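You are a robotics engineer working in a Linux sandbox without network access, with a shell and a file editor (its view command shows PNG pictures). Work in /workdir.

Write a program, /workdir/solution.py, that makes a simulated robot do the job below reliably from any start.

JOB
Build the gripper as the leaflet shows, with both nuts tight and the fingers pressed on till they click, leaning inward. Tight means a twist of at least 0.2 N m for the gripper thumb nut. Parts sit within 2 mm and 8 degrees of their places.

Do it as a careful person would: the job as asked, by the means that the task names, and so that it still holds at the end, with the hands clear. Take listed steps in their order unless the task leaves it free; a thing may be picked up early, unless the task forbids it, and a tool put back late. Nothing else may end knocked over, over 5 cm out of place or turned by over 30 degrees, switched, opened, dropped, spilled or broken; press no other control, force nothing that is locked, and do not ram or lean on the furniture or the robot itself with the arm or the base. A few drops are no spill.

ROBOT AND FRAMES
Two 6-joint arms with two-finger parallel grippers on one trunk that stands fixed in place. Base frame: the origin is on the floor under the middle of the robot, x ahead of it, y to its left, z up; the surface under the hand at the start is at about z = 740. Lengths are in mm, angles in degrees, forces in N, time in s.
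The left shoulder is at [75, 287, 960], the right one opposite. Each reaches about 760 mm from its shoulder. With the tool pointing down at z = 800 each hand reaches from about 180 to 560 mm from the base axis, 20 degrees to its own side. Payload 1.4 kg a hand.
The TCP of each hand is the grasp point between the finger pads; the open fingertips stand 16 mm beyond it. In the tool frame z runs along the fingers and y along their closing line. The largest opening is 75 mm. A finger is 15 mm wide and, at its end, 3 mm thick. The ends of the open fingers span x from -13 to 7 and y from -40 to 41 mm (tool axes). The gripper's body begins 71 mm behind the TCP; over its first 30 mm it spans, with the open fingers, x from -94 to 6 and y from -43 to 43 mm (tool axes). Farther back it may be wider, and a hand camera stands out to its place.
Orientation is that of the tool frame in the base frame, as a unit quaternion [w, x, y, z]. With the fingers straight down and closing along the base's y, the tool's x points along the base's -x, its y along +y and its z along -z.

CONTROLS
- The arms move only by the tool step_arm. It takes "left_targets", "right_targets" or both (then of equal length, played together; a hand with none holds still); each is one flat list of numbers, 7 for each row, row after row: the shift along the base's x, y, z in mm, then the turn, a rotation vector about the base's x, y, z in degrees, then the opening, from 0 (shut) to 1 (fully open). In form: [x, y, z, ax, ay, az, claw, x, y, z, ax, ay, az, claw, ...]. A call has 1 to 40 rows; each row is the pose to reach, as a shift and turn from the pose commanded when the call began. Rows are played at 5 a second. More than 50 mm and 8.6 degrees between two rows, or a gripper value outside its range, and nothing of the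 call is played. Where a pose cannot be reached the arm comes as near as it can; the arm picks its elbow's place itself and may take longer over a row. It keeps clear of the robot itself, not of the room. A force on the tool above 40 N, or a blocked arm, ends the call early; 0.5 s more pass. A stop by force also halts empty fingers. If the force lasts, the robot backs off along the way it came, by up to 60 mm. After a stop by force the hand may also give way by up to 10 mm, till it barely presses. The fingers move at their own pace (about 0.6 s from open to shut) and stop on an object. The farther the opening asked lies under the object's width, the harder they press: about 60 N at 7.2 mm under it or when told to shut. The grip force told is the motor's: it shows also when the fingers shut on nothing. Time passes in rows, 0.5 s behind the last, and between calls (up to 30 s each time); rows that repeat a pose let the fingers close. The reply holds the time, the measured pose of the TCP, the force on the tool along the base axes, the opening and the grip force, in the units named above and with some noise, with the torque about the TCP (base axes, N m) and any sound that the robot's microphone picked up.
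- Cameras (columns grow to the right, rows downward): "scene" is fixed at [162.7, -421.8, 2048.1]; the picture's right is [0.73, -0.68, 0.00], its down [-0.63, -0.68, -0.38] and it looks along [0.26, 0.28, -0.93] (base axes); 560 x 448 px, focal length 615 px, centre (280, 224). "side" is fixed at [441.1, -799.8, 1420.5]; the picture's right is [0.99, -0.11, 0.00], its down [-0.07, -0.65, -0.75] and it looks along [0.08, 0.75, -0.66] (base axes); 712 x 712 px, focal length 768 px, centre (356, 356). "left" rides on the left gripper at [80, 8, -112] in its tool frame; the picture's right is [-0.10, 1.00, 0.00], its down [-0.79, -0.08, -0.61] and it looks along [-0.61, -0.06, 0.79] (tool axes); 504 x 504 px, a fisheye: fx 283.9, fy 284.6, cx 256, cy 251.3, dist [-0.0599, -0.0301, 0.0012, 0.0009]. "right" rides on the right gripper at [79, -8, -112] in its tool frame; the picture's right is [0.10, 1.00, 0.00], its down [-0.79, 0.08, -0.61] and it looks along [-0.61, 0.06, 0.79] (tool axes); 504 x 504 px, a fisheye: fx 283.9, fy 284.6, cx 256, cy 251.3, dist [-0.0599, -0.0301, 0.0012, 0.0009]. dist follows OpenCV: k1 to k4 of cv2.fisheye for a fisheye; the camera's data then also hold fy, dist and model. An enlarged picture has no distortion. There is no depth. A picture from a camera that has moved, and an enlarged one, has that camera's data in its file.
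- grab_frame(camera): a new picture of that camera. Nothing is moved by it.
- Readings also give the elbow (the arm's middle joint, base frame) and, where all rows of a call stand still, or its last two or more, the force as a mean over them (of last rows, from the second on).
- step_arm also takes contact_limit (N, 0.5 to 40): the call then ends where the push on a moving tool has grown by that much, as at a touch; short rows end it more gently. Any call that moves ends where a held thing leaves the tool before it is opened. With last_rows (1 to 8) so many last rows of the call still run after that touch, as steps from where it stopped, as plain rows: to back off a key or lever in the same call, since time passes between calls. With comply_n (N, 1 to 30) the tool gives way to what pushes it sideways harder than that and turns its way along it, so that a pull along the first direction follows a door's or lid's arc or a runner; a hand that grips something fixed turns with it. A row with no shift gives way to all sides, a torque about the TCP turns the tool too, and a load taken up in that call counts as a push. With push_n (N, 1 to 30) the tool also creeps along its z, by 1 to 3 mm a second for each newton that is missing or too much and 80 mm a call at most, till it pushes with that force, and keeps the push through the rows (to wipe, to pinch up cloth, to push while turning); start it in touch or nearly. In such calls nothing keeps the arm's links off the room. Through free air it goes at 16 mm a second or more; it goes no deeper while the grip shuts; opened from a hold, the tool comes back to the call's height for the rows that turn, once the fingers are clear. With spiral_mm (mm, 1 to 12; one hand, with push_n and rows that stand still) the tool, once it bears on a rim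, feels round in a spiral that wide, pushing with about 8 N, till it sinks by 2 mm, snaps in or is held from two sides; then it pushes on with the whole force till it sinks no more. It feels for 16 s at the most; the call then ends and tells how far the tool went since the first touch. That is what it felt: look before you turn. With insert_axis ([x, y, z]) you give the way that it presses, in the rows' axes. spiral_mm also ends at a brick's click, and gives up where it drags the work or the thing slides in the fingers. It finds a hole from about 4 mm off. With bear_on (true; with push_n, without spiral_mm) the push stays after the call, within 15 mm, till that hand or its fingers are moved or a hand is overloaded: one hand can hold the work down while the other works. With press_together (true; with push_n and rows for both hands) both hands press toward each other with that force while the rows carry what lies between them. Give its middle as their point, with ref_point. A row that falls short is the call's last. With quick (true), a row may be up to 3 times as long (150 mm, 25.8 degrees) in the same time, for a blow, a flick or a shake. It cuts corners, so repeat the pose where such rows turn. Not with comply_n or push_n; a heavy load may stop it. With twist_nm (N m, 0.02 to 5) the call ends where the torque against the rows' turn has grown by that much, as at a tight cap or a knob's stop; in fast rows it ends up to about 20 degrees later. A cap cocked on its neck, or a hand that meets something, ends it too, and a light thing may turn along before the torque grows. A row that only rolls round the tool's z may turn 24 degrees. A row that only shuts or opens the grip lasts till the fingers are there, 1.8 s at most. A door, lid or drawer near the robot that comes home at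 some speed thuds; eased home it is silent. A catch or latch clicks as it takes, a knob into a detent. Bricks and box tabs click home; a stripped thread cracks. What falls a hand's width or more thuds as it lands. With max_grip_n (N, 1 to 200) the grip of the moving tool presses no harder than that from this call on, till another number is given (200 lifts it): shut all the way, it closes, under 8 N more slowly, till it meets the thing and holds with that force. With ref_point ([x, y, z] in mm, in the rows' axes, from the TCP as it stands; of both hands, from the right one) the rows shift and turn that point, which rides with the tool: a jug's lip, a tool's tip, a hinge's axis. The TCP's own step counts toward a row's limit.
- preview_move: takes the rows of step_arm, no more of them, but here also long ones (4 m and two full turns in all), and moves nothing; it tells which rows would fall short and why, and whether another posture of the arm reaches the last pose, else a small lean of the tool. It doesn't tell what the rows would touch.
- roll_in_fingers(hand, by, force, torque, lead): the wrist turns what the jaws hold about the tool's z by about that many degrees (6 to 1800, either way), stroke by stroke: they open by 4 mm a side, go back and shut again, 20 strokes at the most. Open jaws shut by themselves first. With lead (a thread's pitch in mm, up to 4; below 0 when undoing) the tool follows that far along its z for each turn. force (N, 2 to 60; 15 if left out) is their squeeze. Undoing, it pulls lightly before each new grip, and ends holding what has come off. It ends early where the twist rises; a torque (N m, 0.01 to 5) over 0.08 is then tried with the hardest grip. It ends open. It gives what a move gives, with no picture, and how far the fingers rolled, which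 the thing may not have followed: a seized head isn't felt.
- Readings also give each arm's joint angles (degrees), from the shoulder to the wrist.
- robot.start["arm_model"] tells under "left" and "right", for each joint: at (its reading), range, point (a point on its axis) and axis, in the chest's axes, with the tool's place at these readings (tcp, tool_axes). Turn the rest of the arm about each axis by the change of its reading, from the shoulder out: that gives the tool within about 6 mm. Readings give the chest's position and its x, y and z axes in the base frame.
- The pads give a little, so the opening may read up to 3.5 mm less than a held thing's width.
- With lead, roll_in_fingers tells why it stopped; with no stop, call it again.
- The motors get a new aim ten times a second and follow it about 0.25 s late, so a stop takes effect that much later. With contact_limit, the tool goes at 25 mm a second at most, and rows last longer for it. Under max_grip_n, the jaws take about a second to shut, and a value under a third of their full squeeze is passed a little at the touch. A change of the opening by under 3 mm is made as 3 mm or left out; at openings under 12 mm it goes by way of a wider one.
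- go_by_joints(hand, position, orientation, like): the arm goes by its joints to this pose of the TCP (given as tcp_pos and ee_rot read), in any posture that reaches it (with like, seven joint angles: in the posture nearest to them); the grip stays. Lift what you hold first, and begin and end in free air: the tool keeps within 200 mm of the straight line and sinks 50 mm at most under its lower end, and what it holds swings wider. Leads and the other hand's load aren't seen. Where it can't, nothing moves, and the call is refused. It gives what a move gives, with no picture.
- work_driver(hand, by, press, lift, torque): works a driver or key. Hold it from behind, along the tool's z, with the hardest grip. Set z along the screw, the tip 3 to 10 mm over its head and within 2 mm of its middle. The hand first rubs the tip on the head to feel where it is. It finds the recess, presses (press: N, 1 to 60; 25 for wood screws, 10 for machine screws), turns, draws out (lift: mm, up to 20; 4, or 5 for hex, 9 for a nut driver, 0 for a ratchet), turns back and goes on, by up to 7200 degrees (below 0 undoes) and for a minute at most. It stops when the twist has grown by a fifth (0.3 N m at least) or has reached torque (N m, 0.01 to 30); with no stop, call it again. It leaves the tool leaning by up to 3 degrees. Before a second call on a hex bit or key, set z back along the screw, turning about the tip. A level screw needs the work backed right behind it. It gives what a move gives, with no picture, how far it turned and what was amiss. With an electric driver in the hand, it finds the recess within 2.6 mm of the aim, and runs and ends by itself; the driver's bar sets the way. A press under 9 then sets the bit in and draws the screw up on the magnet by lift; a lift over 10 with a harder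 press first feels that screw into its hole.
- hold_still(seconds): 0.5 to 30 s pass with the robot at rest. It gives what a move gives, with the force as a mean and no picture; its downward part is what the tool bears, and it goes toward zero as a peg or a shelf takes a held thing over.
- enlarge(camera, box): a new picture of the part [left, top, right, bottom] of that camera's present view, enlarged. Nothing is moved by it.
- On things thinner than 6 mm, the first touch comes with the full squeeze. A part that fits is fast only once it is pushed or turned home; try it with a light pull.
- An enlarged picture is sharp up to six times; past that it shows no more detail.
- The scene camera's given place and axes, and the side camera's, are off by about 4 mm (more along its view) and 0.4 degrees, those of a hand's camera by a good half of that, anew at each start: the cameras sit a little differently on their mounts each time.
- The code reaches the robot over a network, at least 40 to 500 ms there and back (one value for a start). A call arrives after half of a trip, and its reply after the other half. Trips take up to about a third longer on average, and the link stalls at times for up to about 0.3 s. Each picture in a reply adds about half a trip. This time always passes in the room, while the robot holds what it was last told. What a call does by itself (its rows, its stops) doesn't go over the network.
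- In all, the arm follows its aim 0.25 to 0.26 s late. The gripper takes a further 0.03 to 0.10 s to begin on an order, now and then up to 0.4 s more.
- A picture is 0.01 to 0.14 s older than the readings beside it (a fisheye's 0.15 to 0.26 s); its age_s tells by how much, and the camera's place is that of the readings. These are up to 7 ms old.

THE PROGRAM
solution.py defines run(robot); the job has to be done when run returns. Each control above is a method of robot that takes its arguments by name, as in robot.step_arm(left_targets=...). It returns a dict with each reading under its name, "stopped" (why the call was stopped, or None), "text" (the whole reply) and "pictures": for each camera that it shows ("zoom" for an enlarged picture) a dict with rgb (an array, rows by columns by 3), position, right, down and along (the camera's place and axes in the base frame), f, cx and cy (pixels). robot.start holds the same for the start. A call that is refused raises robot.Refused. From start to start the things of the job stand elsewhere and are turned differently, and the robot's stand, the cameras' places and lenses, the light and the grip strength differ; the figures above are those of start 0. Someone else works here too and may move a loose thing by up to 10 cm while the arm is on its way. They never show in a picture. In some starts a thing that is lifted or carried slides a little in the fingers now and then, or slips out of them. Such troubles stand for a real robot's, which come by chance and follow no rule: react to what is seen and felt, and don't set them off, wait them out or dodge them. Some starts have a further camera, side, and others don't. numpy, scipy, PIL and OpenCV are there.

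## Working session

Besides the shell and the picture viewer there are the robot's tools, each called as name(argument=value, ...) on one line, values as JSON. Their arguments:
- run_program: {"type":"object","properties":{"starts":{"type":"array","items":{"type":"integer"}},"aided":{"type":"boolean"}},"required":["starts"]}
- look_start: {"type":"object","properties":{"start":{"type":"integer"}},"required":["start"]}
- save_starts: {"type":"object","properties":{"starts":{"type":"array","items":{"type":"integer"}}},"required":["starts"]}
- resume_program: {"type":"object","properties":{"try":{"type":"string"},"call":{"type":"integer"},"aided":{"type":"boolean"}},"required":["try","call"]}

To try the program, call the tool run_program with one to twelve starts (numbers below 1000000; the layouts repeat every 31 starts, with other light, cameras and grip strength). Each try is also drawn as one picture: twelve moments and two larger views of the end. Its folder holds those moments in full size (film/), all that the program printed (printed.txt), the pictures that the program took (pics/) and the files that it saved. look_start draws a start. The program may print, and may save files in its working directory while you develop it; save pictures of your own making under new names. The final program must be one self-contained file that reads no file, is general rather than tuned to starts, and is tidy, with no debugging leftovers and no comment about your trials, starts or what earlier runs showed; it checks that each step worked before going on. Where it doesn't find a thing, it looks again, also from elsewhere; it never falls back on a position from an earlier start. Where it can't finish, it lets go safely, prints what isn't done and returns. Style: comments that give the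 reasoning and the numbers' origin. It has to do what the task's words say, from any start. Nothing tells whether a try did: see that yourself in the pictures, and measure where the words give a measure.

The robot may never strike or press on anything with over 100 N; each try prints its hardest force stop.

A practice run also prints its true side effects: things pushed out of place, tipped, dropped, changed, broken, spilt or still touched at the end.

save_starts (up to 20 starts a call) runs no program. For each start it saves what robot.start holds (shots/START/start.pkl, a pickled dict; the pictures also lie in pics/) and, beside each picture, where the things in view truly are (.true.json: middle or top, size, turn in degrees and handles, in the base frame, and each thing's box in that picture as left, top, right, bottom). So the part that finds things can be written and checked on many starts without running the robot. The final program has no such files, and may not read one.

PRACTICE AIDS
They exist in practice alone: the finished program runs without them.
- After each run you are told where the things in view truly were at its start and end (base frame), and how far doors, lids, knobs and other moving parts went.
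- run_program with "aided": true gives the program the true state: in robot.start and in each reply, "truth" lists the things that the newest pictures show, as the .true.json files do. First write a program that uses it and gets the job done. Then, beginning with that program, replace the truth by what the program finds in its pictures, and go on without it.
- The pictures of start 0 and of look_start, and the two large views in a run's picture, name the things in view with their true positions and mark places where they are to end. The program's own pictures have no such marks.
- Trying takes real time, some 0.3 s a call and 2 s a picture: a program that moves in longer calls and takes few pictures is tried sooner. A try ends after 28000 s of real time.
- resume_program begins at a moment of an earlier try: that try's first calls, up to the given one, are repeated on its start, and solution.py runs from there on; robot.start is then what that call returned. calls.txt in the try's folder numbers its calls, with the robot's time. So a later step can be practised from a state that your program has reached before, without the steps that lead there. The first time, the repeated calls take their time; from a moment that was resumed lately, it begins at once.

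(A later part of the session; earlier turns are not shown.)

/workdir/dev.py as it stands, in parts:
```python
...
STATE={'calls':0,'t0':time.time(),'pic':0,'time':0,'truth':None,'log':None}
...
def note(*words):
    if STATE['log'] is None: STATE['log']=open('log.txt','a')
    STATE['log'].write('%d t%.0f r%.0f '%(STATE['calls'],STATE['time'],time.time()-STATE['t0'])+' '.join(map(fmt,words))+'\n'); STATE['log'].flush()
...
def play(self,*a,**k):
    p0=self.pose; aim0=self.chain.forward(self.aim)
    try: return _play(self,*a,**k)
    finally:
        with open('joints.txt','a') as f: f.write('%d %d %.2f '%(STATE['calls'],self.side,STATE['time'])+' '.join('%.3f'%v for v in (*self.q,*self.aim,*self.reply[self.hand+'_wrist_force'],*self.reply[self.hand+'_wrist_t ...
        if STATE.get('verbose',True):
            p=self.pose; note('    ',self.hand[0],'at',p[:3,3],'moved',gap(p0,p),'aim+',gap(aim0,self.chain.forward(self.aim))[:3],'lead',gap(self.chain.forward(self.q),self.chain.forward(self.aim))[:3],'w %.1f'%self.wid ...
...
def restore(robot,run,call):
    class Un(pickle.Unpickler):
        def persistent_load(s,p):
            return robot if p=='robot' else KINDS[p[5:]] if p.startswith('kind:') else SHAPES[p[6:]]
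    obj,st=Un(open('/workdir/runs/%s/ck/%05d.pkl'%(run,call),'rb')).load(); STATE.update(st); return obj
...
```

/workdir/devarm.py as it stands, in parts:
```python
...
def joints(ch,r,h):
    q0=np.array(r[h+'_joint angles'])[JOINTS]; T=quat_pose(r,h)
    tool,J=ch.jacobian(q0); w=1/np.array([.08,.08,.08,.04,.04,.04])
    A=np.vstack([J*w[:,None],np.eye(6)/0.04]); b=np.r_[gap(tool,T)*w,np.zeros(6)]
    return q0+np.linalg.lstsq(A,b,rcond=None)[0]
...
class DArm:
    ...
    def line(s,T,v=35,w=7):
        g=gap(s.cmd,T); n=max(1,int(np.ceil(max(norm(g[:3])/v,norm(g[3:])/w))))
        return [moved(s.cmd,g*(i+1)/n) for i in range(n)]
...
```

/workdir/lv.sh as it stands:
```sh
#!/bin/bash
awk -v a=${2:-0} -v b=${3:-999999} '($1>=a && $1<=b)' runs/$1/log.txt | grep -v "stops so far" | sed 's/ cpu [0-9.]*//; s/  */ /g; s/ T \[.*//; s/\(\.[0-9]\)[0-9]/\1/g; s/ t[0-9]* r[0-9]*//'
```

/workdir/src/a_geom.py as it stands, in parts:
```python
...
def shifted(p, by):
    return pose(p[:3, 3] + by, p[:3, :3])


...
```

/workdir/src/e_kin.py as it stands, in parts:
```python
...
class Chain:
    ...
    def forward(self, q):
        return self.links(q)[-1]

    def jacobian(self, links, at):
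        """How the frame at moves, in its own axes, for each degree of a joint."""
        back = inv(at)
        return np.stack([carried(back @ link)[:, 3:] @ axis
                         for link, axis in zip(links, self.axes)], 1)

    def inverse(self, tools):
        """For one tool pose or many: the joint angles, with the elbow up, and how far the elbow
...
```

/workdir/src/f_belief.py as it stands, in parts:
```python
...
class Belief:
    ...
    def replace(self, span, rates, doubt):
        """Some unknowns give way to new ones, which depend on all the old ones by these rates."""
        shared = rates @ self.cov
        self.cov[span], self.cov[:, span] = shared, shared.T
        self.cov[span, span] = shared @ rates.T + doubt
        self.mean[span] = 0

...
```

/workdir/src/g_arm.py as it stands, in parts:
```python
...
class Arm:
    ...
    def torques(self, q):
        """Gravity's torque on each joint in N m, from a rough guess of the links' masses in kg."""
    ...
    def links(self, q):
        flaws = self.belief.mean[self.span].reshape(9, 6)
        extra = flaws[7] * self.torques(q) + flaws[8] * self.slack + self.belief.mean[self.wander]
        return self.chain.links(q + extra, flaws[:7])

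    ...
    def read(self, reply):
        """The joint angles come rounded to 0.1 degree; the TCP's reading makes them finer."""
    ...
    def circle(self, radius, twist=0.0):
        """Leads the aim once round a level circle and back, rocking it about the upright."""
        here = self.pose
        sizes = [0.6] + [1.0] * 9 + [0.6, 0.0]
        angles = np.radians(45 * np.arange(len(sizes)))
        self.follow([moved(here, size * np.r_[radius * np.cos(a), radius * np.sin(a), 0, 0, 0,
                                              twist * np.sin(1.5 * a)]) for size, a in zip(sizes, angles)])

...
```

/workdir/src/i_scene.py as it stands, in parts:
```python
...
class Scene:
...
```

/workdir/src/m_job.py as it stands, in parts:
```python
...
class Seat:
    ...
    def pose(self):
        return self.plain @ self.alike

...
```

```bash
cd /workdir; cat an13.py an15.py; cat > an17.py <<'E'
import sys,numpy as np
import matplotlib
E
python -c "import matplotlib; print(matplotlib.__version__)"; python an13.py 025_start992 140 160 | cut -c1-200
```

```text
import numpy as np,sys
np.set_printoptions(precision=2,suppress=True,linewidth=200)
d=np.loadtxt('runs/%s/joints.txt'%sys.argv[1]); a,b=int(sys.argv[2]),int(sys.argv[3])
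last={}
for r in d:
    q,aim=r[3:9],r[9:15]; s=r[1]
    if s in last and a<=r[0]<=b: print(int(r[0]),'dt %.1f'%(r[2]-last[s][2]),'dq',q-last[s][0],'daim',aim-last[s][1],'lead',aim-q)
    last[s]=(q,aim,r[2])
import numpy as np,sys
np.set_printoptions(precision=2,suppress=True,linewidth=200)
for run in sys.argv[1:]:
    d=np.loadtxt('runs/%s/joints.txt'%run)
    for s in (1,-1):
        e=d[d[:,1]==s]; q,aim=e[:,3:9],e[:,9:15]
        big=np.r_[False,np.abs(np.diff(aim,axis=0)).max(1)>15]
        print(run,s)
        idx=np.flatnonzero(big)
        for ch in np.array_split(idx,7):
            if len(ch): print('  calls %4d-%4d'%(e[ch[0],0],e[ch[-1],0]),'lead mean',np.median((aim-q)[ch],0),'sd',(aim-q)[ch].std(0))
140 dt 10.6 dq [  29.06  -13.53   11.34    2.51   -0.23 -149.39] daim [  29.52  -13.47   12.49    1.8     0.14 -149.38] lead [ 0.24 -1.38  0.23 -0.04  0.17 -0.34]
143 dt 2.8 dq [  5.88 -10.22  14.21  -5.42  -0.3    3.88] daim [  5.65 -10.51  15.11  -6.2   -0.59   4.4 ] lead [ 0.01 -1.67  1.13 -0.83 -0.12  0.18]
144 dt 1.1 dq [-0.02 -0.16  1.8  -2.02 -0.01  0.11] daim [-0.05  0.21  1.48 -1.75 -0.05  0.19] lead [-0.02 -1.3   0.82 -0.56 -0.15  0.26]
145 dt 1.0 dq [ 0.02  0.03  1.49 -1.76  0.02  0.01] daim [-0.03  0.34  1.27 -1.61  0.    0.16] lead [-0.07 -0.99  0.6  -0.41 -0.16  0.41]
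146 dt 1.0 dq [ 0.04  0.    1.41 -1.61 -0.01  0.08] daim [-0.05  0.42  1.14 -1.52 -0.05  0.14] lead [-0.17 -0.58  0.33 -0.33 -0.2   0.48]
147 dt 1.0 dq [-0.17  0.02  0.77 -1.31 -0.36  0.03] daim [-0.09  0.55  0.93 -1.42 -0.09  0.09] lead [-0.09 -0.05  0.5  -0.44  0.08  0.54]
148 dt 1.0 dq [-0.06  0.02  1.53 -1.57 -0.01 -0.02] daim [-0.11  0.55  0.98 -1.27  0.03  0.05] lead [-0.15  0.48 -0.05 -0.14  0.12  0.6 ]
149 dt 1.1 dq [ 0.01  0.7   0.13 -0.78  0.07  0.38] daim [-0.1   0.8   0.55 -1.08  0.04  0.05] lead [-0.26  0.59  0.36 -0.43  0.08  0.28]
150 dt 1.0 dq [-0.09  0.87  0.46 -0.84 -0.09 -0.06] daim [-0.11  0.67  0.78 -1.08  0.04 -0.1 ] lead [-0.28  0.39  0.69 -0.67  0.21  0.25]
151 dt 1.0 dq [-0.09  0.3   1.18 -1.5   0.04  0.09] daim [-0.09  0.54  0.78 -1.14  0.04 -0.08] lead [-0.28  0.63  0.28 -0.3   0.21  0.08]
152 dt 1.1 dq [-0.08  0.08  0.73 -0.84 -0.01  0.  ] daim [-0.05  0.43  0.12 -0.36  0.05 -0.05] lead [-0.25  0.98 -0.33  0.18  0.27  0.03]
153 dt 1.0 dq [-0.01  0.62 -0.01  0.06  0.21  0.09] daim [-0.    0.41 -0.27  0.07  0.05 -0.01] lead [-0.24  0.76 -0.59  0.19  0.1  -0.07]
154 dt 1.0 dq [-0.03  0.28 -0.06  0.03 -0.06 -0.07] daim [-0.03  0.28 -0.49  0.21 -0.   -0.03] lead [-0.24  0.76 -1.01  0.37  0.16 -0.03]
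155 dt 1.0 dq [ 0.02  0.34 -0.59  0.03  0.    0.01] daim [-0.01  0.31 -0.55  0.23 -0.   -0.01] lead [-0.28  0.73 -0.97  0.58  0.16 -0.05]
157 dt 1.6 dq [-0.06  0.14  0.02 -0.12 -0.01 -0.02] daim [ 0.06  0.17  0.37 -0.54  0.    0.06] lead [-0.16  0.77 -0.61  0.15  0.17  0.04]
158 dt 1.1 dq [ 0.08  0.12 -0.02 -0.22  0.03  0.06] daim [ 0.07  0.13  0.37 -0.49  0.    0.07] lead [-0.17  0.77 -0.22 -0.12  0.14  0.04]
159 dt 1.0 dq [-0.01  0.23  0.03 -0.25 -0.02 -0.04] daim [ 0.06 -0.01  0.51 -0.5   0.    0.06] lead [-0.1   0.53  0.26 -0.38  0.16  0.14]
160 dt 1.0 dq [ 0.06 -0.05  0.15 -0.18  0.    0.06] daim [ 0.06 -0.18  0.44 -0.25  0.    0.06] lead [-0.1   0.4   0.55 -0.44  0.15  0.15]Traceback (most recent call last):
  File "<string>", line 1, in <module>
    import matplotlib; print(matplotlib.__version__)
    ^^^^^^^^^^^^^^^^^
ModuleNotFoundError: No module named 'matplotlib'
```

```bash
cd /workdir; cat > plot.py <<'E'
import numpy as np,cv2
def scatter(x,y,xr,yr,title='',size=380,c=None,grid=0.5):
    im=np.full((size,size,3),255,np.uint8)
    X=lambda v:int((v-xr[0])/(xr[1]-xr[0])*size); Y=lambda v:int(size-(v-yr[0])/(yr[1]-yr[0])*size)
    gx,gy=(grid,grid) if np.isscalar(grid) else grid
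    for g in np.arange(np.ceil(xr[0]/gx)*gx,xr[1],gx): cv2.line(im,(X(g),0),(X(g),size),(120,120,120) if abs(g)<1e-6 else (225,225,225),1)
    for g in np.arange(np.ceil(yr[0]/gy)*gy,yr[1],gy): cv2.line(im,(0,Y(g)),(size,Y(g)),(120,120,120) if abs(g)<1e-6 else (225,225,225),1)
    cols=[(200,0,0),(0,0,220),(0,150,0),(150,0,150),(0,140,200)]
    for i,(a,b) in enumerate(zip(x,y)):
        if xr[0]<a<xr[1] and yr[0]<b<yr[1]: cv2.circle(im,(X(a),Y(b)),1,cols[int(c[i])%5] if c is not None else cols[0],-1)
    cv2.putText(im,title,(4,16),0,0.5,(0,0,0),1); cv2.rectangle(im,(0,0),(size-1,size-1),(0,0,0),1)
    return im
def sheet(ims,cols,path='/workdir/pics/m.png'):
    while len(ims)%cols: ims.append(ims[0]*0+255)
    cv2.imwrite(path,np.vstack([np.hstack(ims[i:i+cols]) for i in range(0,len(ims),cols)]))
E
cat > an17.py <<'E'
import sys,numpy as np
from plot import *
ims=[]
for run,side in (('025_start995',1),('025_start995',-1)):
    d=np.loadtxt('runs/%s/joints.txt'%run); e=d[d[:,1]==side]
    q,aim,F=e[:,3:9],e[:,9:15],e[:,15:18]
    small=np.abs(np.diff(aim,axis=0)).max(1)<3
    dq=np.diff(q,axis=0); dem=aim[1:]-q[:-1]
    for j in (0,1,2,3):
        ims.append(scatter(dem[small,j],dq[small,j],(-3,3),(-2,2),'%d j%d dq vs demand'%(side,j),c=(e[1:,0][small]//600)))
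sheet(ims,4)
E
python an17.py
```

```text
(no output)
```

View /workdir/pics/m.png

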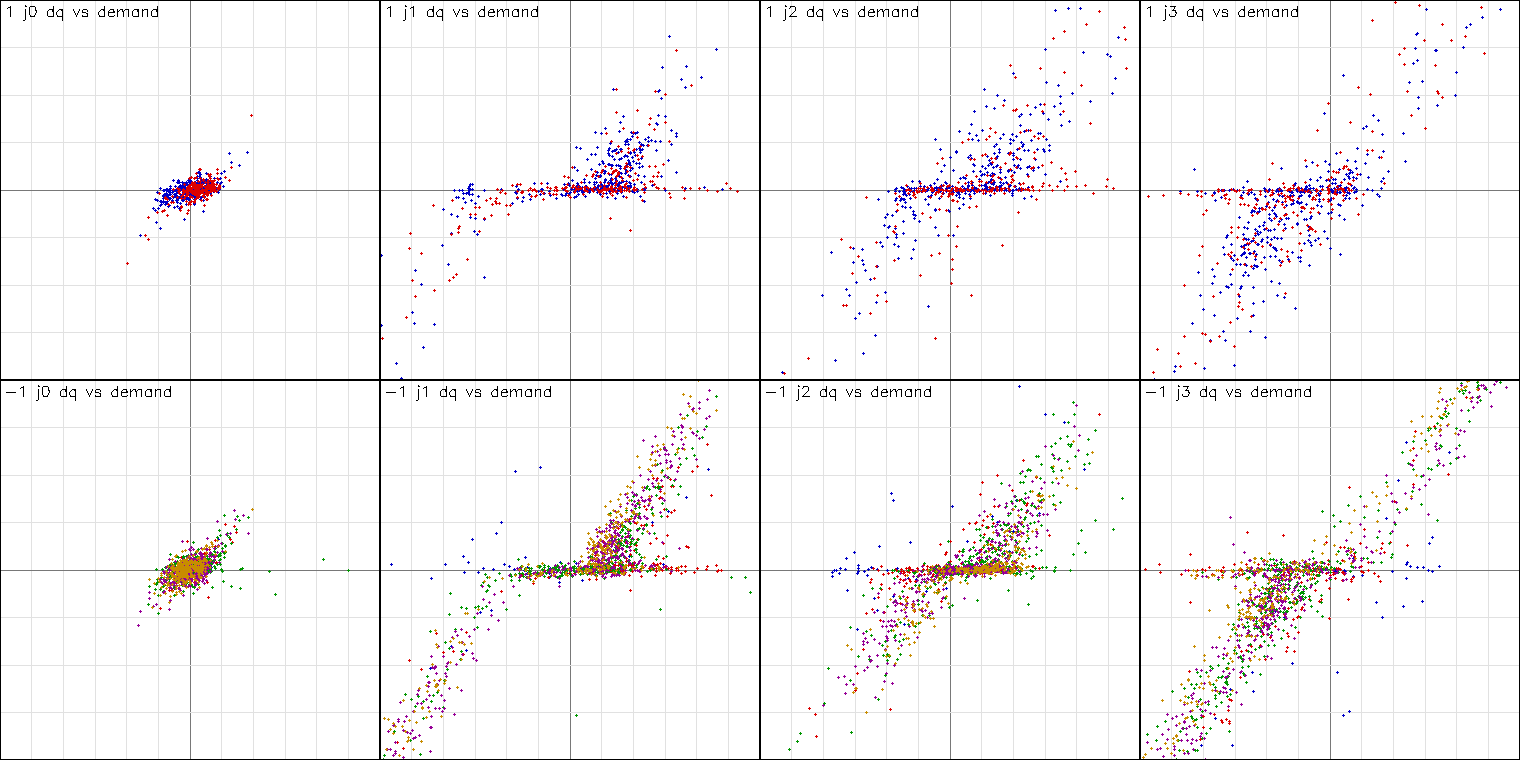

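```bash
cd /workdir; ./lv.sh 025_start993 606 645 | sed -E 's/ aim\+ \[[^]]*\]//; s/ sw .*//' | cut -c1-150; echo;  ./lv.sh 025_start993 1592 1612 | sed -E 's/ aim\+ \[[^]]*\]//; s/ sw .*//' | cut -c1-150
```

```text
606 l at [317.9 25.4 854.3] moved [-0.3 0.2 -2.6 -0.1 -0.0 -0.0] lead [-1.8 2.1 -3.1] w 11.1 F [-2.2 1.6 1.2]
607 l at [317.9 25.5 852.1] moved [0.0 0.1 -2.2 -0.1 -0.1 -0.0] lead [-1.4 3.6 -4.0] w 11.1 F [0.1 -0.8 1.4]
608 l at [317.8 26.1 850.7] moved [-0.1 0.5 -1.3 0.2 0.1 0.0] lead [-2.2 3.1 -4.2] w 11.1 F [-3.4 4.3 0.9]
609 l at [317.5 26.8 849.7] moved [-0.2 0.7 -1.0 0.1 0.1 0.0] lead [-1.1 3.8 -4.1] w 11.1 F [0.5 -1.0 0.8]
610 l at [316.9 27.4 848.2] moved [-0.6 0.6 -1.4 0.0 0.0 0.0] lead [-0.5 3.3 -2.9] w 11.1 F [-0.1 -0.6 1.9]
611 l at [316.8 27.5 848.1] moved [-0.0 0.1 -0.0 0.0 0.0 -0.0] lead [-0.1 2.8 -2.8] w 11.1 F [-0.7 -0.6 0.4]
612 l at [316.8 27.6 848.1] moved [0.0 0.0 -0.0 0.0 -0.0 0.0] lead [0.5 2.7 -2.8] w 11.1 F [-0.9 0.9 0.6]
613 l at [316.7 27.8 847.6] moved [-0.1 0.2 -0.5 0.0 0.0 0.0] lead [1.3 2.2 -2.3] w 11.1 F [-2.5 2.1 0.2]
614 l at [316.9 28.1 846.6] moved [0.1 0.2 -1.0 0.1 0.0 0.0] lead [1.8 1.7 -1.3] w 11.1 F [-3.8 4.4 -0.1]
615 m119 slider +0 held q 0.6 n 120 d [0.0 -0.0 -0.0 0.0 -0.0 -0.0] sd [0.0 0.1 0.2]
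615 m120 body +5 q 0.7 n 132 d [-0.0 0.1 0.0 0.0 0.0 0.0] sd [0.1 0.1 0.1]
615 m121 frame +0 q 0.7 n 127 d [0.0 0.0 0.0 0.0 0.1 -0.0] sd [0.1 0.1 0.1]
616 l at [317.4 27.3 845.9] moved [0.6 -0.8 -0.8 0.1 0.0 -0.0] lead [2.0 2.0 -0.9] w 11.1 F [-5.7 6.8 -0.4]
617 l at [317.7 27.0 845.9] moved [0.2 -0.2 -0.0 -0.0 -0.0 0.0] lead [2.2 2.4 -0.9] w 11.1 F [-4.3 3.6 -0.3]
618 l at [318.1 27.1 846.0] moved [0.4 0.1 0.1 -0.0 -0.0 0.0] lead [1.9 2.5 -1.1] w 11.1 F [-2.9 3.1 -0.6]
619 l at [318.2 27.1 846.0] moved [0.0 -0.0 -0.0 -0.0 -0.0 0.0] lead [1.8 2.8 -2.6] w 11.1 F [-2.0 -0.1 0.8]
620 l at [318.6 27.5 845.9] moved [0.4 0.4 -0.1 0.0 0.0 0.0] lead [1.3 2.6 -3.9] w 11.1 F [-1.2 0.2 2.7]
621 l at [319.3 27.0 845.3] moved [0.6 -0.4 -0.5 -0.1 -0.1 0.0] lead [0.1 3.2 -4.8] w 11.1 F [-1.1 -0.6 1.8]
622 l at [319.5 27.7 844.4] moved [0.2 0.7 -0.8 0.0 0.1 0.1] lead [-0.5 2.9 -5.3] w 11.1 F [-1.3 1.3 1.4]
623 l at [319.5 27.7 844.5] moved [0.0 -0.0 0.0 -0.0 -0.0 0.0] lead [-1.2 2.8 -6.9] w 11.1 F [-1.2 -0.4 2.4]
624 l at [319.5 27.7 844.5] moved [0.0 0.0 0.0 -0.0 0.0 0.0] lead [-1.8 3.0 -8.4] w 11.1 F [1.1 -3.1 3.6]
625 l at [319.6 27.8 844.4] moved [0.0 0.0 -0.0 0.0 -0.0 0.0] lead [-2.6 3.0 -9.8] w 11.1 F [2.7 -1.8 3.9]
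626 m122 slider +0 held q 0.7 n 120 d [0.0 0.0 0.1 -0.1 -0.1 -0.0] sd [0.1 0.2 0.3]
626 m123 body +5 q 0.7 n 144 d [-0.0 0.1 -0.0 0.0 0.0 0.1] sd [0.1 0.2 0.1]
626 m124 frame +0 q 0.7 n 124 d [-0.0 -0.0 -0.0 0.0 0.0 -0.0] sd [0.1 0.1 0.1]
626 touched slider [2.0 0.0 9.5 -0.3 -0.6 -0.2]
627 l at [319.9 27.6 844.2] moved [0.2 -0.0 -0.1 0.0 0.0 -0.4] lead [-2.6 3.4 -9.4] w 11.1 F [-0.1 0.5 4.5]
628 l at [320.0 27.6 844.3] moved [0.0 0.0 0.1 0.0 0.0 0.0] lead [-2.2 3.5 -5.1] w 11.1 F [-1.0 2.1 2.1]
629 l at [319.8 27.4 844.3] moved [-0.1 -0.2 -0.0 -0.0 0.0 0.0] lead [-3.6 3.2 -6.6] w 11.1 F [0.9 -0.8 2.9]
630 l at [319.5 27.5 844.2] moved [-0.3 0.0 -0.0 -0.0 0.0 0.3] lead [-4.0 3.3 -8.0] w 11.1 F [-0.4 0.9 3.9]
631 l at [319.5 27.6 844.1] moved [0.0 0.1 -0.1 0.0 -0.0 0.0] lead [-4.6 3.4 -9.3] w 11.1 F [1.5 -1.6 4.6]
632 l at [319.4 27.6 844.0] moved [-0.1 -0.0 -0.0 0.0 0.0 0.0] lead [-5.6 3.0 -10.7] w 11.1 F [1.9 -1.3 6.8]
633 l at [319.5 27.7 844.3] moved [0.1 0.0 0.2 -0.0 -0.0 0.0] lead [-5.8 3.5 -12.6] w 11.1 F [2.8 -1.8 6.7]
634 m125 slider +0 held q 0.7 n 120 d [-0.0 -0.0 -0.0 -0.0 0.0 -0.1] sd [0.1 0.2 0.3]
634 m126 body +5 q 0.7 n 135 d [-0.4 -0.2 -0.1 0.0 0.0 -0.1] sd [0.1 0.2 0.1]
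634 m127 frame +0 q 0.7 n 124 d [-0.1 -0.0 -0.0 -0.0 -0.1 0.0] sd [0.1 0.1 0.1]
634 touched slider [1.7 -0.0 9.3 -0.4 -0.2 -0.1]
635 l at [318.5 28.1 843.5] moved [-0.6 0.8 -0.6 -0.3 -0.2 -0.0] lead [-4.9 3.2 -12.1] w 11.1 F [-0.7 1.7 4.4]
636 l at [318.4 27.9 843.9] moved [-0.1 -0.2 0.3 0.0 0.0 0.2] lead [-4.5 3.2 -7.6] w 11.1 F [2.0 -0.6 2.0]
637 l at [318.2 27.8 843.6] moved [-0.1 -0.1 -0.2 -0.0 -0.0 -0.0] lead [-4.9 2.9 -8.7] w 11.1 F [0.4 3.5 4.0]
638 l at [318.3 27.6 843.9] moved [0.0 -0.1 0.2 0.0 0.0 -0.0] lead [-5.4 2.5 -10.3] w 11.1 F [-1.3 3.9 3.7]
639 l at [318.3 27.5 843.8] moved [-0.0 -0.0 -0.0 0.0 0.0 -0.0] lead [-5.8 2.3 -11.7] w 11.1 F [-2.0 4.1 3.7]
640 l at [318.2 27.4 843.7] moved [-0.0 -0.1 -0.0 -0.0 -0.0 -0.0] lead [-6.2 2.2 -13.0] w 11.1 F [-1.3 3.3 5.1]
641 l at [318.5 27.1 843.9] moved [0.2 -0.3 0.2 0.3 0.2 -0.0] lead [-6.9 2.2 -14.7] w 11.1 F [-1.9 4.1 4.9]
642 m128 slider +0 held q 0.7 n 120 d [0.0 -0.1 -0.3 0.1 -0.0 0.0] sd [0.1 0.2 0.3]
642 m129 body +5 q 0.6 n 134 d [-0.4 -0.3 -0.0 -0.0 0.0 -0.0] sd [0.1 0.2 0.1]
642 m130 frame +0 q 0.7 n 122 d [-0.1 -0.1 -0.0 -0.0 -0.1 -0.0] sd [0.1 0.1 0.1]
642 touched slider [1.0 -0.2 9.0 -0.1 -0.1 0.1]
643 l at [317.5 26.1 843.8] moved [-0.5 -0.4 -0.2 0.6 0.1 -0.0] lead [-6.0 3.0 -14.6] w 11.1 F [1.5 -1.2 6.7]
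644 l at [317.3 26.2 844.1] moved [-0.1 0.0 0.2 0.0 0.0 -0.0] lead [-5.7 2.8 -10.1] w 11.1 F [-0.9 1.9 3.9]
645 l at [317.3 26.2 844.0] moved [-0.0 -0.0 -0.1 -0.0 -0.0 -0.0] lead [-5.9 3.3 -11.5] w 11.1 F [1.4 -0.5 4.8]

1592 r at [309.6 -38.3 868.9] moved [0.1 0.1 -0.6 -0.0 0.0 -0.0] lead [-2.6 -0.3 -4.8] w 19.1 F [-0.7 0.7 1.6]
1593 r at [310.1 -38.0 868.4] moved [0.4 0.2 -0.4 0.0 -0.1 -0.0] lead [-3.0 -0.2 -4.8] w 19.1 F [0.9 1.4 1.5]
1594 r at [310.0 -38.1 868.2] moved [-0.0 -0.1 -0.2 -0.0 0.0 -0.0] lead [-3.2 -0.0 -4.5] w 19.1 F [-1.0 -2.3 0.9]
1595 r at [310.0 -38.2 868.1] moved [-0.0 -0.1 -0.0 -0.0 -0.0 0.0] lead [-3.8 0.6 -4.4] w 19.1 F [1.0 -1.4 0.7]
1596 r at [309.2 -37.9 866.9] moved [-0.7 0.3 -1.2 -0.1 0.1 0.1] lead [-3.5 0.8 -3.3] w 19.1 F [-0.8 -1.8 -0.5]
1597 r at [308.8 -37.4 866.6] moved [-0.4 0.4 -0.2 0.0 -0.0 0.0] lead [-3.2 0.8 -3.0] w 19.1 F [-0.2 -1.2 0.1]
1598 m365 finger +0 held q 0.6 n 191 d [0.0 -0.0 0.0 0.0 0.0 -0.0] sd [0.0 0.1 0.1]
1598 m366 body +11 q 0.6 n 86 d [-0.2 0.4 0.1 0.1 0.0 0.0] sd [0.1 0.1 0.1]
1598 m367 slider +0 q 0.6 n 73 d [-0.0 0.2 0.0 0.0 0.1 -0.1] sd [0.1 0.1 0.3]
1599 r at [308.4 -37.4 866.5] moved [0.5 0.5 -0.0 0.0 -0.0 0.0] lead [-2.4 1.4 -3.0] w 19.1 F [-0.6 -1.5 1.5]
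1600 r at [308.1 -37.6 865.6] moved [-0.2 -0.2 -0.9 -0.1 0.1 0.0] lead [-1.7 2.0 -2.5] w 19.1 F [-1.7 -2.9 0.6]
1601 r at [308.1 -37.6 865.0] moved [-0.0 -0.0 -0.5 -0.0 0.0 -0.0] lead [-1.1 2.2 -2.0] w 19.1 F [-3.2 -3.8 -0.2]
1602 r at [308.3 -37.5 864.5] moved [0.1 0.1 -0.4 -0.0 0.0 -0.0] lead [-0.7 2.5 -1.6] w 19.1 F [-2.9 -4.7 -0.5]
1603 r at [308.3 -37.5 864.5] moved [0.0 0.0 0.0 0.0 0.0 0.0] lead [-0.3 2.9 -1.6] w 19.1 F [-3.1 -4.0 -0.5]
1604 r at [308.5 -37.2 864.5] moved [0.2 0.3 -0.0 -0.0 0.0 0.0] lead [-0.1 2.9 -3.1] w 19.1 F [-3.3 -4.1 0.0]
1605 r at [308.6 -37.1 864.4] moved [0.0 0.0 -0.0 0.0 -0.0 -0.0] lead [0.0 2.8 -4.5] w 19.1 F [-3.4 -4.6 1.3]
1606 r at [308.6 -37.1 864.4] moved [0.0 0.0 -0.0 0.0 0.0 -0.0] lead [0.2 2.8 -6.0] w 19.1 F [-3.0 -3.8 1.6]
1607 r at [308.6 -37.1 864.3] moved [-0.0 -0.0 -0.0 -0.0 0.0 0.0] lead [0.3 2.9 -7.4] w 19.1 F [-1.4 -3.1 4.2]
1608 r at [308.6 -37.1 864.3] moved [0.0 -0.0 0.0 0.0 0.0 -0.0] lead [0.6 2.8 -8.9] w 19.1 F [-2.5 -2.5 3.0]
1609 m368 finger +0 held q 0.7 n 190 d [0.0 -0.0 0.0 0.0 0.0 -0.1] sd [0.0 0.2 0.3]
1609 m369 body +11 q 0.6 n 77 d [-0.0 0.3 -0.0 0.0 0.0 0.0] sd [0.1 0.2 0.1]
1609 m370 slider +0 q 0.6 n 61 d [-0.1 0.2 0.0 -0.0 0.0 -0.0] sd [0.1 0.1 0.2]
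1609 touched finger [-1.4 -1.4 12.7 -0.2 0.1 0.3]
1610 r at [308.8 -36.9 864.2] moved [1.2 0.9 0.1 -0.1 -0.3 -0.9] lead [0.6 2.4 -8.8] w 19.1 F [-0.2 -0.9 4.3]
1611 r at [308.7 -37.0 864.4] moved [-0.0 -0.0 0.1 -0.0 0.0 0.0] lead [0.7 2.6 -4.2] w 19.1 F [-1.3 -1.9 1.5]
1612 r at [308.4 -36.6 864.3] moved [-0.3 0.3 -0.0 0.0 0.0 0.0] lead [0.5 3.0 -5.6] w 19.1 F [-1.3 -0.8 3.0]
```

```bash
cd /workdir; for r in $(ls runs); do [ -f runs/$r/log.txt ] && echo "$r $(head -1 runs/$r/log.txt | cut -d' ' -f1-3) | $(tail -1 runs/$r/log.txt | cut -d' ' -f1-3) pics $(ls runs/$r/pics 2>/dev/null | grep -c png)"; done
```

```text
010_start0 0 t0 r0 | 155 t180 r129 pics 26
011_start0 155 t180 r101 | 450 t475 r342 pics 31
012_start0 450 t475 r223 | 510 t540 r280 pics 10
013_start0 450 t475 r1 | 780 t845 r369 pics 42
014_start0 780 t845 r325 | 837 t924 r418 pics 10
015_start0 2 t8 r4 | 112 t314 r143 pics 4
015_start11 0 t0 r0 | 0 t0 r0 pics 4
015_start5 0 t0 r0 | 0 t0 r0 pics 4
016_start0 780 t845 r1 | 827 t922 r94 pics 11
017_start0 780 t845 r0 | 829 t1057 r347 pics 20
018_start0 780 t845 r0 | 840 t913 r65 pics 9
019_start0 780 t845 r0 | 967 t1157 r324 pics 23
020_start0 0 t0 r0 | 365 t400 r322 pics 50
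020_start11 0 t0 r0 | 1239 t1710 r1764 pics 154
020_start5 0 t0 r0 | 93 t103 r78 pics 22
021_start5 1 t3 r1 | 13 t3 r3 pics 4
022_start5 1 t3 r1 | 1206 t112 r143 pics 4
023_start0 0 t0 r0 | 8 t18 r11 pics 8
023_start11 0 t0 r0 | 1609 t1950 r2272 pics 201
023_start5 0 t0 r0 | 1721 t1807 r2096 pics 223
023_start8 0 t0 r0 | 2 t0 r2 pics 6
024_start1 1 t5 r4 | 33 t42 r50 pics 31
024_start107 1 t4 r3 | 33 t41 r52 pics 31
024_start150 1 t4 r4 | 33 t32 r42 pics 31
024_start2 1 t3 r3 | 33 t38 r49 pics 31
024_start215 1 t4 r4 | 33 t30 r44 pics 31
024_start23 1 t4 r3 | 33 t43 r53 pics 31
024_start267 1 t4 r3 | 33 t38 r46 pics 31
024_start306 1 t4 r3 | 33 t30 r46 pics 31
024_start34 1 t4 r4 | 33 t45 r62 pics 31
024_start68 1 t4 r4 | 33 t35 r52 pics 31
025_start992 0 t0 r0 | 1898 t2258 r3803 pics 380
025_start993 0 t0 r0 | 2019 t2342 r4069 pics 353
025_start994 0 t0 r0 | 2051 t2052 r3812 pics 320
025_start995 0 t0 r0 | 2797 t2908 r4105 pics 460
```

```bash
cd /workdir; cat > an18.py <<'E'
import sys,numpy as np
from plot import *
from dev import *
ims=[]
run,side=sys.argv[1],int(sys.argv[2])
ck=sorted(os.listdir('runs/%s/ck'%run))[1]
sc=restore(None,run,int(ck[:5])); arm=sc.arms[side<0]
d=np.loadtxt('runs/%s/joints.txt'%run); e=d[d[:,1]==side]; e=e[e[:,0]<int(sys.argv[3])]
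q,aim,F=e[:,3:9],e[:,9:15],e[:,15:18]
T=np.array([arm.torques(x) for x in q])
dq=np.diff(q,axis=0); da=np.diff(aim,axis=0); lead=(aim-q)[1:]; T=T[1:]; q=q[1:]
small=(np.abs(da).max(1)<3)&(np.abs(F[1:,2])<4)
for j in (1,2,3):
    m=small&(np.abs(dq[:,j])>0.2)
    ims.append(scatter(dq[m,j],lead[m,j],(-3,3),(-2,2),'j%d lead vs dq'%j,c=dq[m,j]>0))
    ims.append(scatter(T[m,j],lead[m,j],(T[m,j].min()-.1,T[m,j].max()+.1),(-2,2),'j%d lead vs T %.1f %.1f'%(j,T[m,j].min(),T[m,j].max()),c=dq[m,j]>0,grid=(1,0.5)))
    ims.append(scatter(q[m,j],lead[m,j],(q[m,j].min()-.1,q[m,j].max()+.1),(-2,2),'j%d lead vs q'%j,c=dq[m,j]>0,grid=(10,0.5)))
    s=small&(np.abs(dq[:,j])<0.08)
    ims.append(scatter(T[s,j],lead[s,j],(T[m,j].min()-.1,T[m,j].max()+.1),(-2,2),'j%d stuck lead vs T'%j,grid=(1,0.5)))
sheet(ims,4)
E
python an18.py 025_start995 -1 1590
```

```text
(no output)
```

View /workdir/pics/m.png

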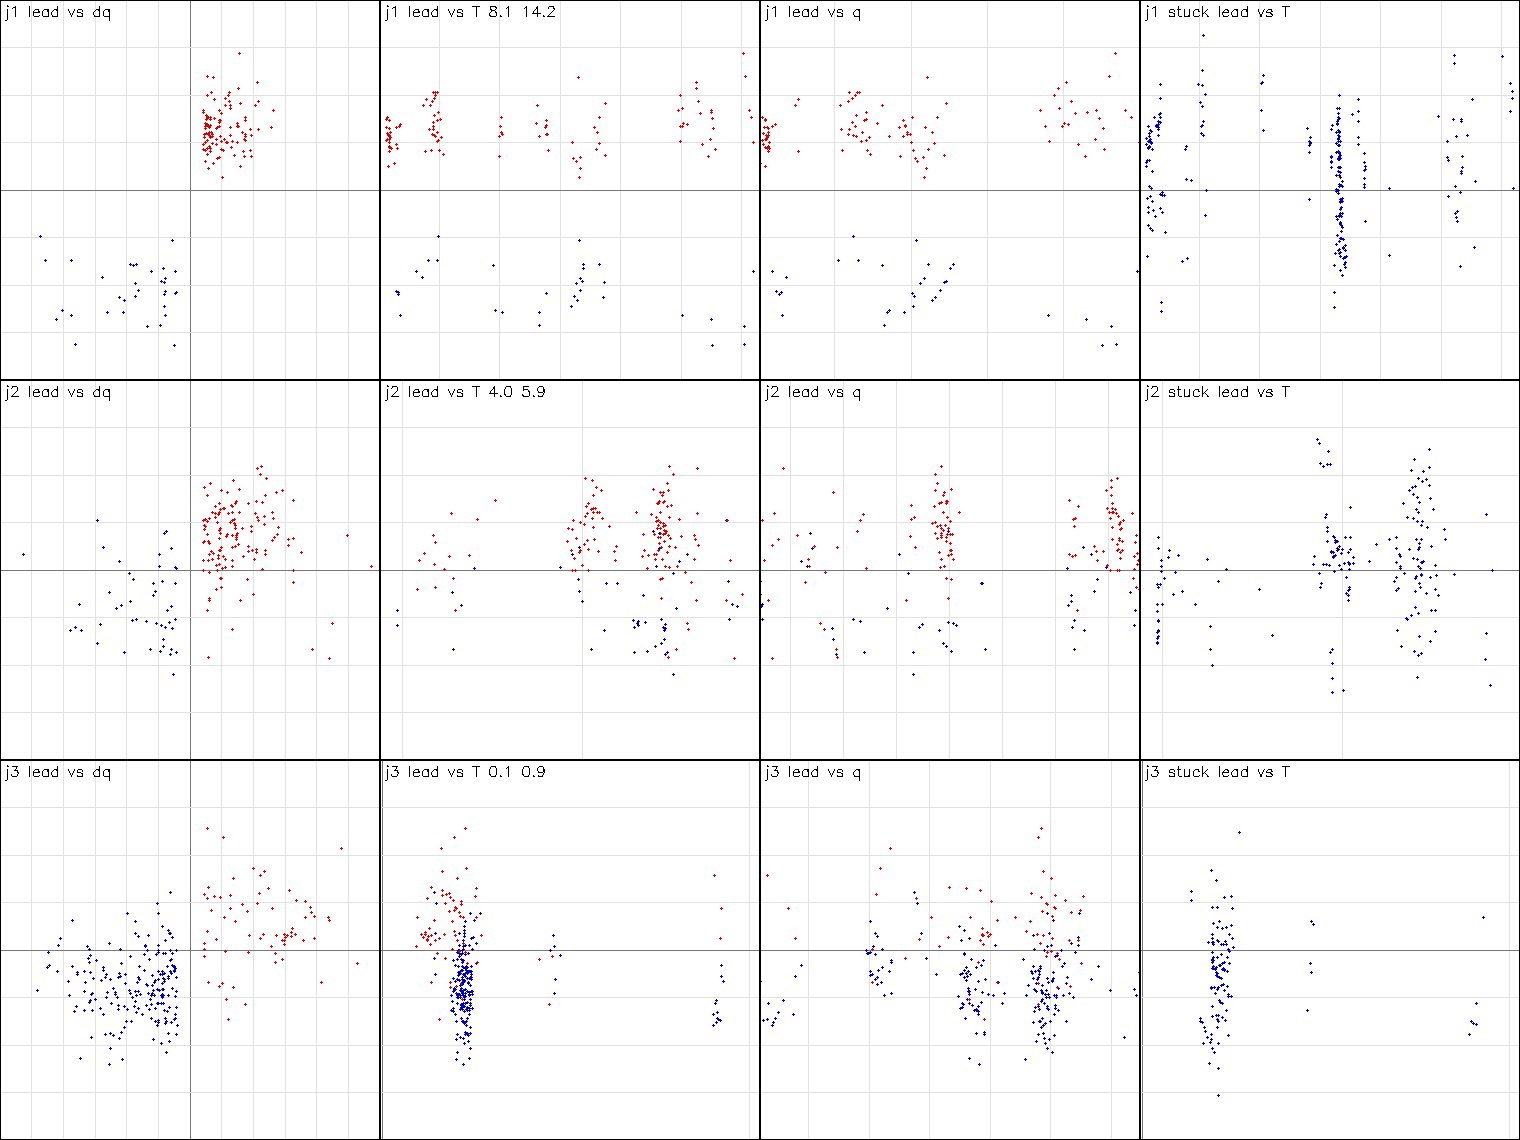

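```bash
cd /workdir; cat > an19.py <<'E'
import sys,numpy as np
from plot import *
from dev import *
ims=[]
run,side=sys.argv[1],int(sys.argv[2])
ck=sorted(os.listdir('runs/%s/ck'%run))[1]
sc=restore(None,run,int(ck[:5])); arm=sc.arms[side<0]
d=np.loadtxt('runs/%s/joints.txt'%run); e=d[d[:,1]==side]; e=e[(e[:,0]<int(sys.argv[4]))&(e[:,0]>int(sys.argv[3]))]
q,aim,W=e[:,3:9],e[:,9:15],e[:,15:21]
tau=[]
for x,w in zip(q,W):
    L=arm.chain.links(x); at=pose(L[-1][:3,3]); J=arm.chain.jacobian(L,at)  # mm/deg, deg/deg
    tau.append(-(J[:3].T@w[:3]/1000*180/np.pi+J[3:].T@w[3:]))
tau=np.array(tau); lead=aim-q
dq=np.r_[np.zeros((1,6)),np.diff(q,axis=0)]
for j in range(6):
    A=np.c_[lead[:,j],np.ones(len(q))]; c=np.linalg.lstsq(A,tau[:,j],rcond=None)[0]; r=tau[:,j]-A@c
    print(j,'k',c,'resid Nm %.3f'%r.std(),'deg %.2f'%(r.std()/c[0]))
    s=np.abs(tau[:,j]).max()
    ims.append(scatter(lead[:,j],tau[:,j],(-2.5,2.5),(-s,s),'j%d tau vs lead %.2f'%(j,s),c=np.where(dq[:,j]>0.15,1,np.where(dq[:,j]<-0.15,0,2)),grid=(0.5,s/2)))
sheet(ims,3)
E
python an19.py 025_start995 -1 0 1230
```

```text
0 k [ 0.53 -0.02] resid Nm 0.254 deg 0.48
1 k [ 1.04 -0.4 ] resid Nm 1.012 deg 0.98
2 k [1.48 0.01] resid Nm 1.069 deg 0.72
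3 k [ 0.08 -0.3 ] resid Nm 0.971 deg 12.74
4 k [ 0.11 -0.01] resid Nm 0.116 deg 1.09
5 k [ 0.15 -0.01] resid Nm 0.136 deg 0.89
```

View /workdir/pics/m.png

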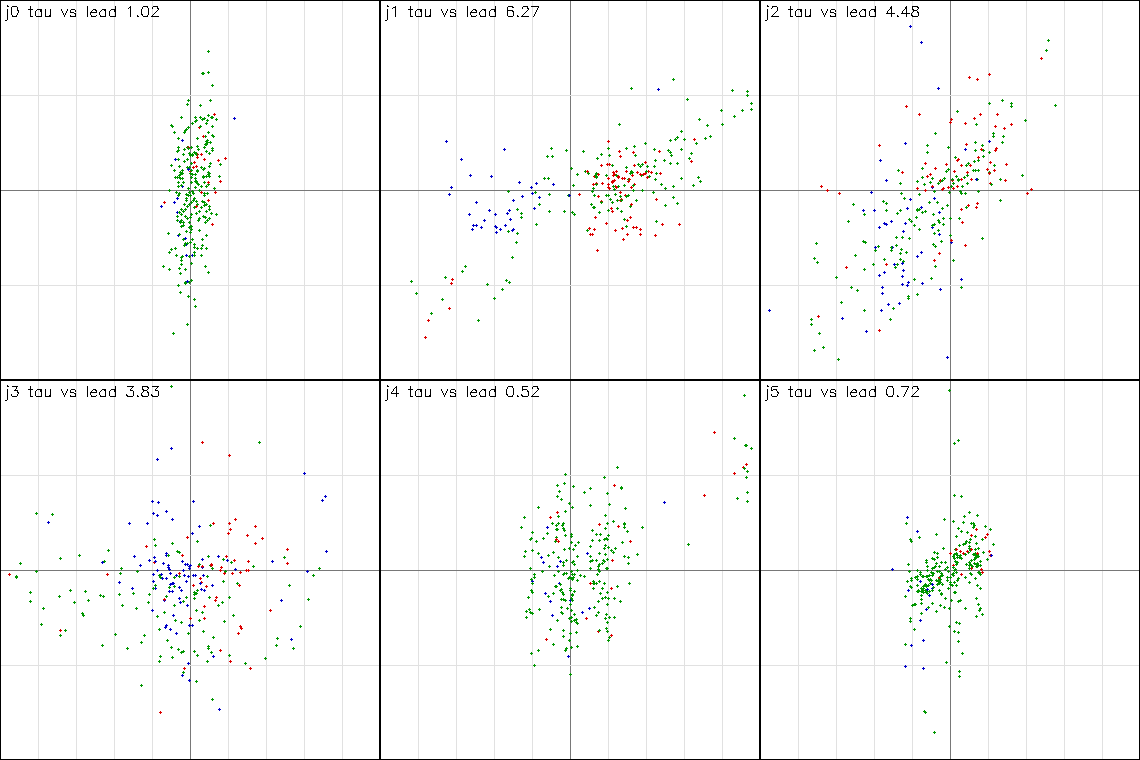

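```bash
cd /workdir; cat > an20.py <<'E'
import sys,numpy as np
from plot import *
ims=[]
for run,side,b in (('025_start995',-1,1230),('025_start995',1,1230),('025_start993',1,730),('025_start992',1,1400)):
    d=np.loadtxt('runs/%s/joints.txt'%run); e=d[(d[:,1]==side)&(d[:,0]<b)]
    q,aim,F=e[:,3:9],e[:,9:15],e[:,15:18]
    dq=np.diff(q,axis=0); da=np.diff(aim,axis=0); lead=(aim-q)[1:]; q=q[1:]
    m=(np.abs(da).max(1)<3)&(dq[:,2]>0.2)&(dq[:,3]<-0.2)&(dq[:,1]>0.05)
    print(run,side,m.sum(),np.corrcoef(lead[m][:,1:4].T).round(2).tolist(),lead[m].mean(0).round(2),lead[m].std(0).round(2))
    ims.append(scatter(lead[m,2],lead[m,3],(-1.5,1.5),(-1.5,1.5),'j3 vs j2'))
    ims.append(scatter(lead[m,2],lead[m,1],(-1.5,1.5),(-1.5,1.5),'j1 vs j2'))
sheet(ims,4)
E
python an20.py; python an13.py 025_start993 596 625 | cut -c1-170
```

```text
025_start995 -1 32 [[1.0, 0.56, -0.73], [0.56, 1.0, -0.9], [-0.73, -0.9, 1.0]] [ 0.1   0.42 -0.03 -0.06  0.22 -0.01] [0.15 0.92 0.64 0.53 0.63 0.35]
025_start995 1 99 [[1.0, -0.42, 0.2], [-0.42, 1.0, -0.81], [0.2, -0.81, 1.0]] [ 0.02  0.46  0.43 -0.36 -0.05  0.08] [0.23 0.41 0.46 0.4  0.38 0.27]
025_start993 1 65 [[1.0, -0.66, 0.45], [-0.66, 1.0, -0.83], [0.45, -0.83, 1.0]] [-0.16  0.71  0.36 -0.3  -0.04 -0.09] [0.18 0.29 0.5  0.47 0.39 0.34]
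025_start992 1 94 [[1.0, -0.4, -0.13], [-0.4, 1.0, -0.56], [-0.13, -0.56, 1.0]] [-0.09  0.86  0.18 -0.71  0.05  0.18] [0.21 0.4  0.38 0.48 0.31 0.42]
598 dt 2.6 dq [ 5.96 -6.31 12.62 -4.64  0.17  4.67] daim [ 6.09 -7.92 13.43 -5.    0.31  5.29] lead [ 0.55 -1.27  0.81 -0.26  0.34  0.23]
599 dt 0.9 dq [ 0.24  0.04  1.55 -1.79  0.03  0.17] daim [ 0.12  0.1   1.69 -2.12  0.04  0.24] lead [ 0.43 -1.2   0.94 -0.59  0.35  0.3 ]
600 dt 0.9 dq [ 0.01 -0.06  1.31 -1.57  0.06 -0.05] daim [-0.02  0.2   1.06 -1.51  0.04  0.13] lead [ 0.4  -0.94  0.7  -0.53  0.33  0.48]
601 dt 1.0 dq [ 0.02  0.03  0.63 -0.99  0.02  0.35] daim [-0.02  0.22  0.42 -0.76  0.01  0.14] lead [ 0.36 -0.75  0.49 -0.31  0.32  0.27]
602 dt 0.9 dq [-0.    0.01  0.29 -0.38 -0.01  0.06] daim [-0.04  0.17  0.17 -0.34  0.    0.  ] lead [ 0.33 -0.59  0.36 -0.27  0.33  0.22]
603 dt 0.9 dq [ 0.03  0.01  0.02 -0.24 -0.    0.02] daim [-0.04  0.13  0.07 -0.2   0.   -0.02] lead [ 0.26 -0.46  0.41 -0.23  0.34  0.18]
605 dt 1.4 dq [-0.01  0.02  0.7  -1.31 -0.02 -0.01] daim [-0.09  0.42  0.82 -1.24  0.   -0.08] lead [ 0.17 -0.07  0.53 -0.16  0.36  0.11]
606 dt 0.9 dq [-0.11 -0.04  0.67 -0.79  0.    0.02] daim [-0.1   0.21  0.74 -0.83 -0.01 -0.07] lead [ 0.18  0.18  0.6  -0.2   0.35  0.03]
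607 dt 1.1 dq [ 0.07 -0.    0.52 -0.7   0.02 -0.04] daim [-0.11  0.22  0.41 -0.45 -0.01 -0.07] lead [-0.01  0.41  0.49  0.05  0.32 -0.01]
608 dt 1.0 dq [-0.21  0.29  0.01  0.02  0.06 -0.02] daim [-0.11  0.21  0.16 -0.12 -0.01 -0.06] lead [ 0.1   0.32  0.64 -0.09  0.25 -0.05]
609 dt 0.9 dq [0.12 0.13 0.07 0.02 0.03 0.02] daim [-0.1   0.11  0.08 -0.03 -0.03 -0.05] lead [-0.12  0.3   0.65 -0.15  0.19 -0.12]
610 dt 0.9 dq [-0.05  0.04  0.29 -0.23 -0.02  0.02] daim [-0.08  0.06 -0.04  0.05 -0.05 -0.05] lead [-0.15  0.32  0.32  0.13  0.17 -0.19]
611 dt 1.0 dq [-0.08  0.02 -0.01  0.05 -0.   -0.03] daim [-0.09  0.11 -0.19  0.1  -0.03 -0.05] lead [-0.16  0.41  0.14  0.18  0.13 -0.21]
612 dt 0.9 dq [0.02 0.   0.   0.   0.02 0.  ] daim [-0.08  0.12 -0.2   0.1  -0.02 -0.04] lead [-0.26  0.53 -0.06  0.27  0.09 -0.26]
613 dt 0.9 dq [-0.03  0.09 -0.01  0.04 -0.02 -0.01] daim [-0.08  0.12 -0.2   0.1  -0.03 -0.04] lead [-0.31  0.56 -0.26  0.33  0.08 -0.29]
614 dt 0.9 dq [-0.04  0.2  -0.07  0.01  0.01 -0.01] daim [-0.07  0.14 -0.23  0.09 -0.   -0.03] lead [-0.33  0.5  -0.42  0.4   0.07 -0.3 ]
616 dt 1.5 dq [-0.01  0.31 -0.4   0.19 -0.   -0.  ] daim [-0.08  0.21 -0.34  0.17 -0.06 -0.06] lead [-0.4   0.4  -0.36  0.38  0.02 -0.36]
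617 dt 0.9 dq [ 0.    0.07 -0.1   0.02  0.    0.  ] daim [-0.07  0.06 -0.11  0.07 -0.04 -0.03] lead [-0.47  0.39 -0.36  0.43 -0.02 -0.39]
618 dt 0.9 dq [-0.07 -0.01 -0.03 -0.   -0.01 -0.09] daim [-0.07  0.02 -0.03  0.05 -0.04 -0.03] lead [-0.47  0.43 -0.36  0.48 -0.05 -0.33]
619 dt 1.0 dq [-0.01 -0.02  0.03 -0.08 -0.01  0.07] daim [-0.03  0.13  0.16 -0.25 -0.05 -0.01] lead [-0.5   0.58 -0.24  0.3  -0.09 -0.41]
620 dt 0.9 dq [-0.09  0.02  0.01 -0.02 -0.01 -0.1 ] daim [-0.03  0.12  0.17 -0.25 -0.05 -0.02] lead [-0.44  0.68 -0.08  0.07 -0.14 -0.33]
621 dt 0.9 dq [-0.03  0.01  0.12 -0.41  0.02 -0.01] daim [ 0.02  0.12  0.16 -0.25 -0.05  0.02] lead [-0.39  0.79 -0.04  0.24 -0.2  -0.3 ]
622 dt 1.0 dq [-0.13  0.14  0.01  0.01 -0.16  0.07] daim [ 0.02  0.06  0.27 -0.25 -0.1   0.02] lead [-0.24  0.72  0.22 -0.02 -0.14 -0.35]
623 dt 0.8 dq [ 0.02 -0.01 -0.    0.01 -0.    0.01] daim [ 0.09  0.08  0.23 -0.27 -0.05  0.09] lead [-0.17  0.81  0.46 -0.3  -0.18 -0.27]
624 dt 1.0 dq [ 0.05  0.   -0.    0.   -0.01 -0.01] daim [ 0.09  0.08  0.24 -0.27 -0.05  0.09] lead [-0.13  0.89  0.7  -0.58 -0.22 -0.17]
625 dt 0.9 dq [ 0.03  0.01  0.   -0.01  0.01  0.01] daim [ 0.09  0.08  0.24 -0.28 -0.05  0.09] lead [-0.07  0.95  0.94 -0.84 -0.28 -0.09]
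```

```bash
cd /workdir; cp solution.py sol_dev_full.py; cat > solution.py <<'E'
import sys; sys.path.insert(0,'/workdir')
from dev import *
@guarded
def run(robot):
    sc=Scene(robot); arm=sc.arms[0]; ch=arm.chain
    tool=pose((320,40,870),rot(Z*-60)@rot(Y*180)); q0=ch.inverse(tool)[0]
    def gbj(q):
        p=ch.forward(q); x,y,z,w=Rotation.from_matrix(p[:3,:3]).as_quat()
        r=robot.go_by_joints(hand='left',position=p[:3,3].tolist(),orientation=[w,x,y,z],like=np.insert(q,2,0).tolist())
        arm.read(r); arm.aim=q.copy(); note('GBJ lead',q-arm.q,r['text'][:600].replace('\n',' | '))
    arm.play([ch.inverse(shifted(tool,[0,60,60]))[0]])
    gbj(q0); arm.play([q0],rest=2); note('after',arm.aim-arm.q)
    gbj(q0); gbj(q0+[0,0.5,0.5,-0.5,0,0]); arm.play([q0],rest=2); note('after',arm.aim-arm.q)
    STATE['verbose']=False
    for j in (1,2,3):
        for a in list(np.arange(1,13)*0.15)+list(np.arange(11,-13,-1)*0.15)+list(np.arange(-11,1)*0.15):
            q=q0.copy(); q[j]+=a; arm.play([q]); note('RAMP',j,a,arm.q-q0)
    rng=np.random.default_rng(0)
    band=np.array([0.3,1.0,0.6,0.6,0.3,0.4])
    for mode in (0,1,2,3):
        for k in range(8):
            away=ch.inverse(shifted(tool,rng.normal(0,8,3)))[0]
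            arm.play([away])
            if mode==0: rows=[q0,q0]
            if mode==1: rows=[q0+band*s*(-1)**i for i,s in enumerate(np.linspace(2,0,11))]
            if mode==2: rows=[q0+band*s*(-1)**(i//2) for i,s in enumerate(np.repeat(np.linspace(1.6,0,9),2))]
            if mode==3: rows=[q0+band*s*(-1)**i for i,s in enumerate(np.r_[np.linspace(3,1,20),0])]
            arm.play(rows); note('ANN',mode,arm.q-q0,gap(tool,ch.forward(arm.q)))
E
```

```text
(no output)
```

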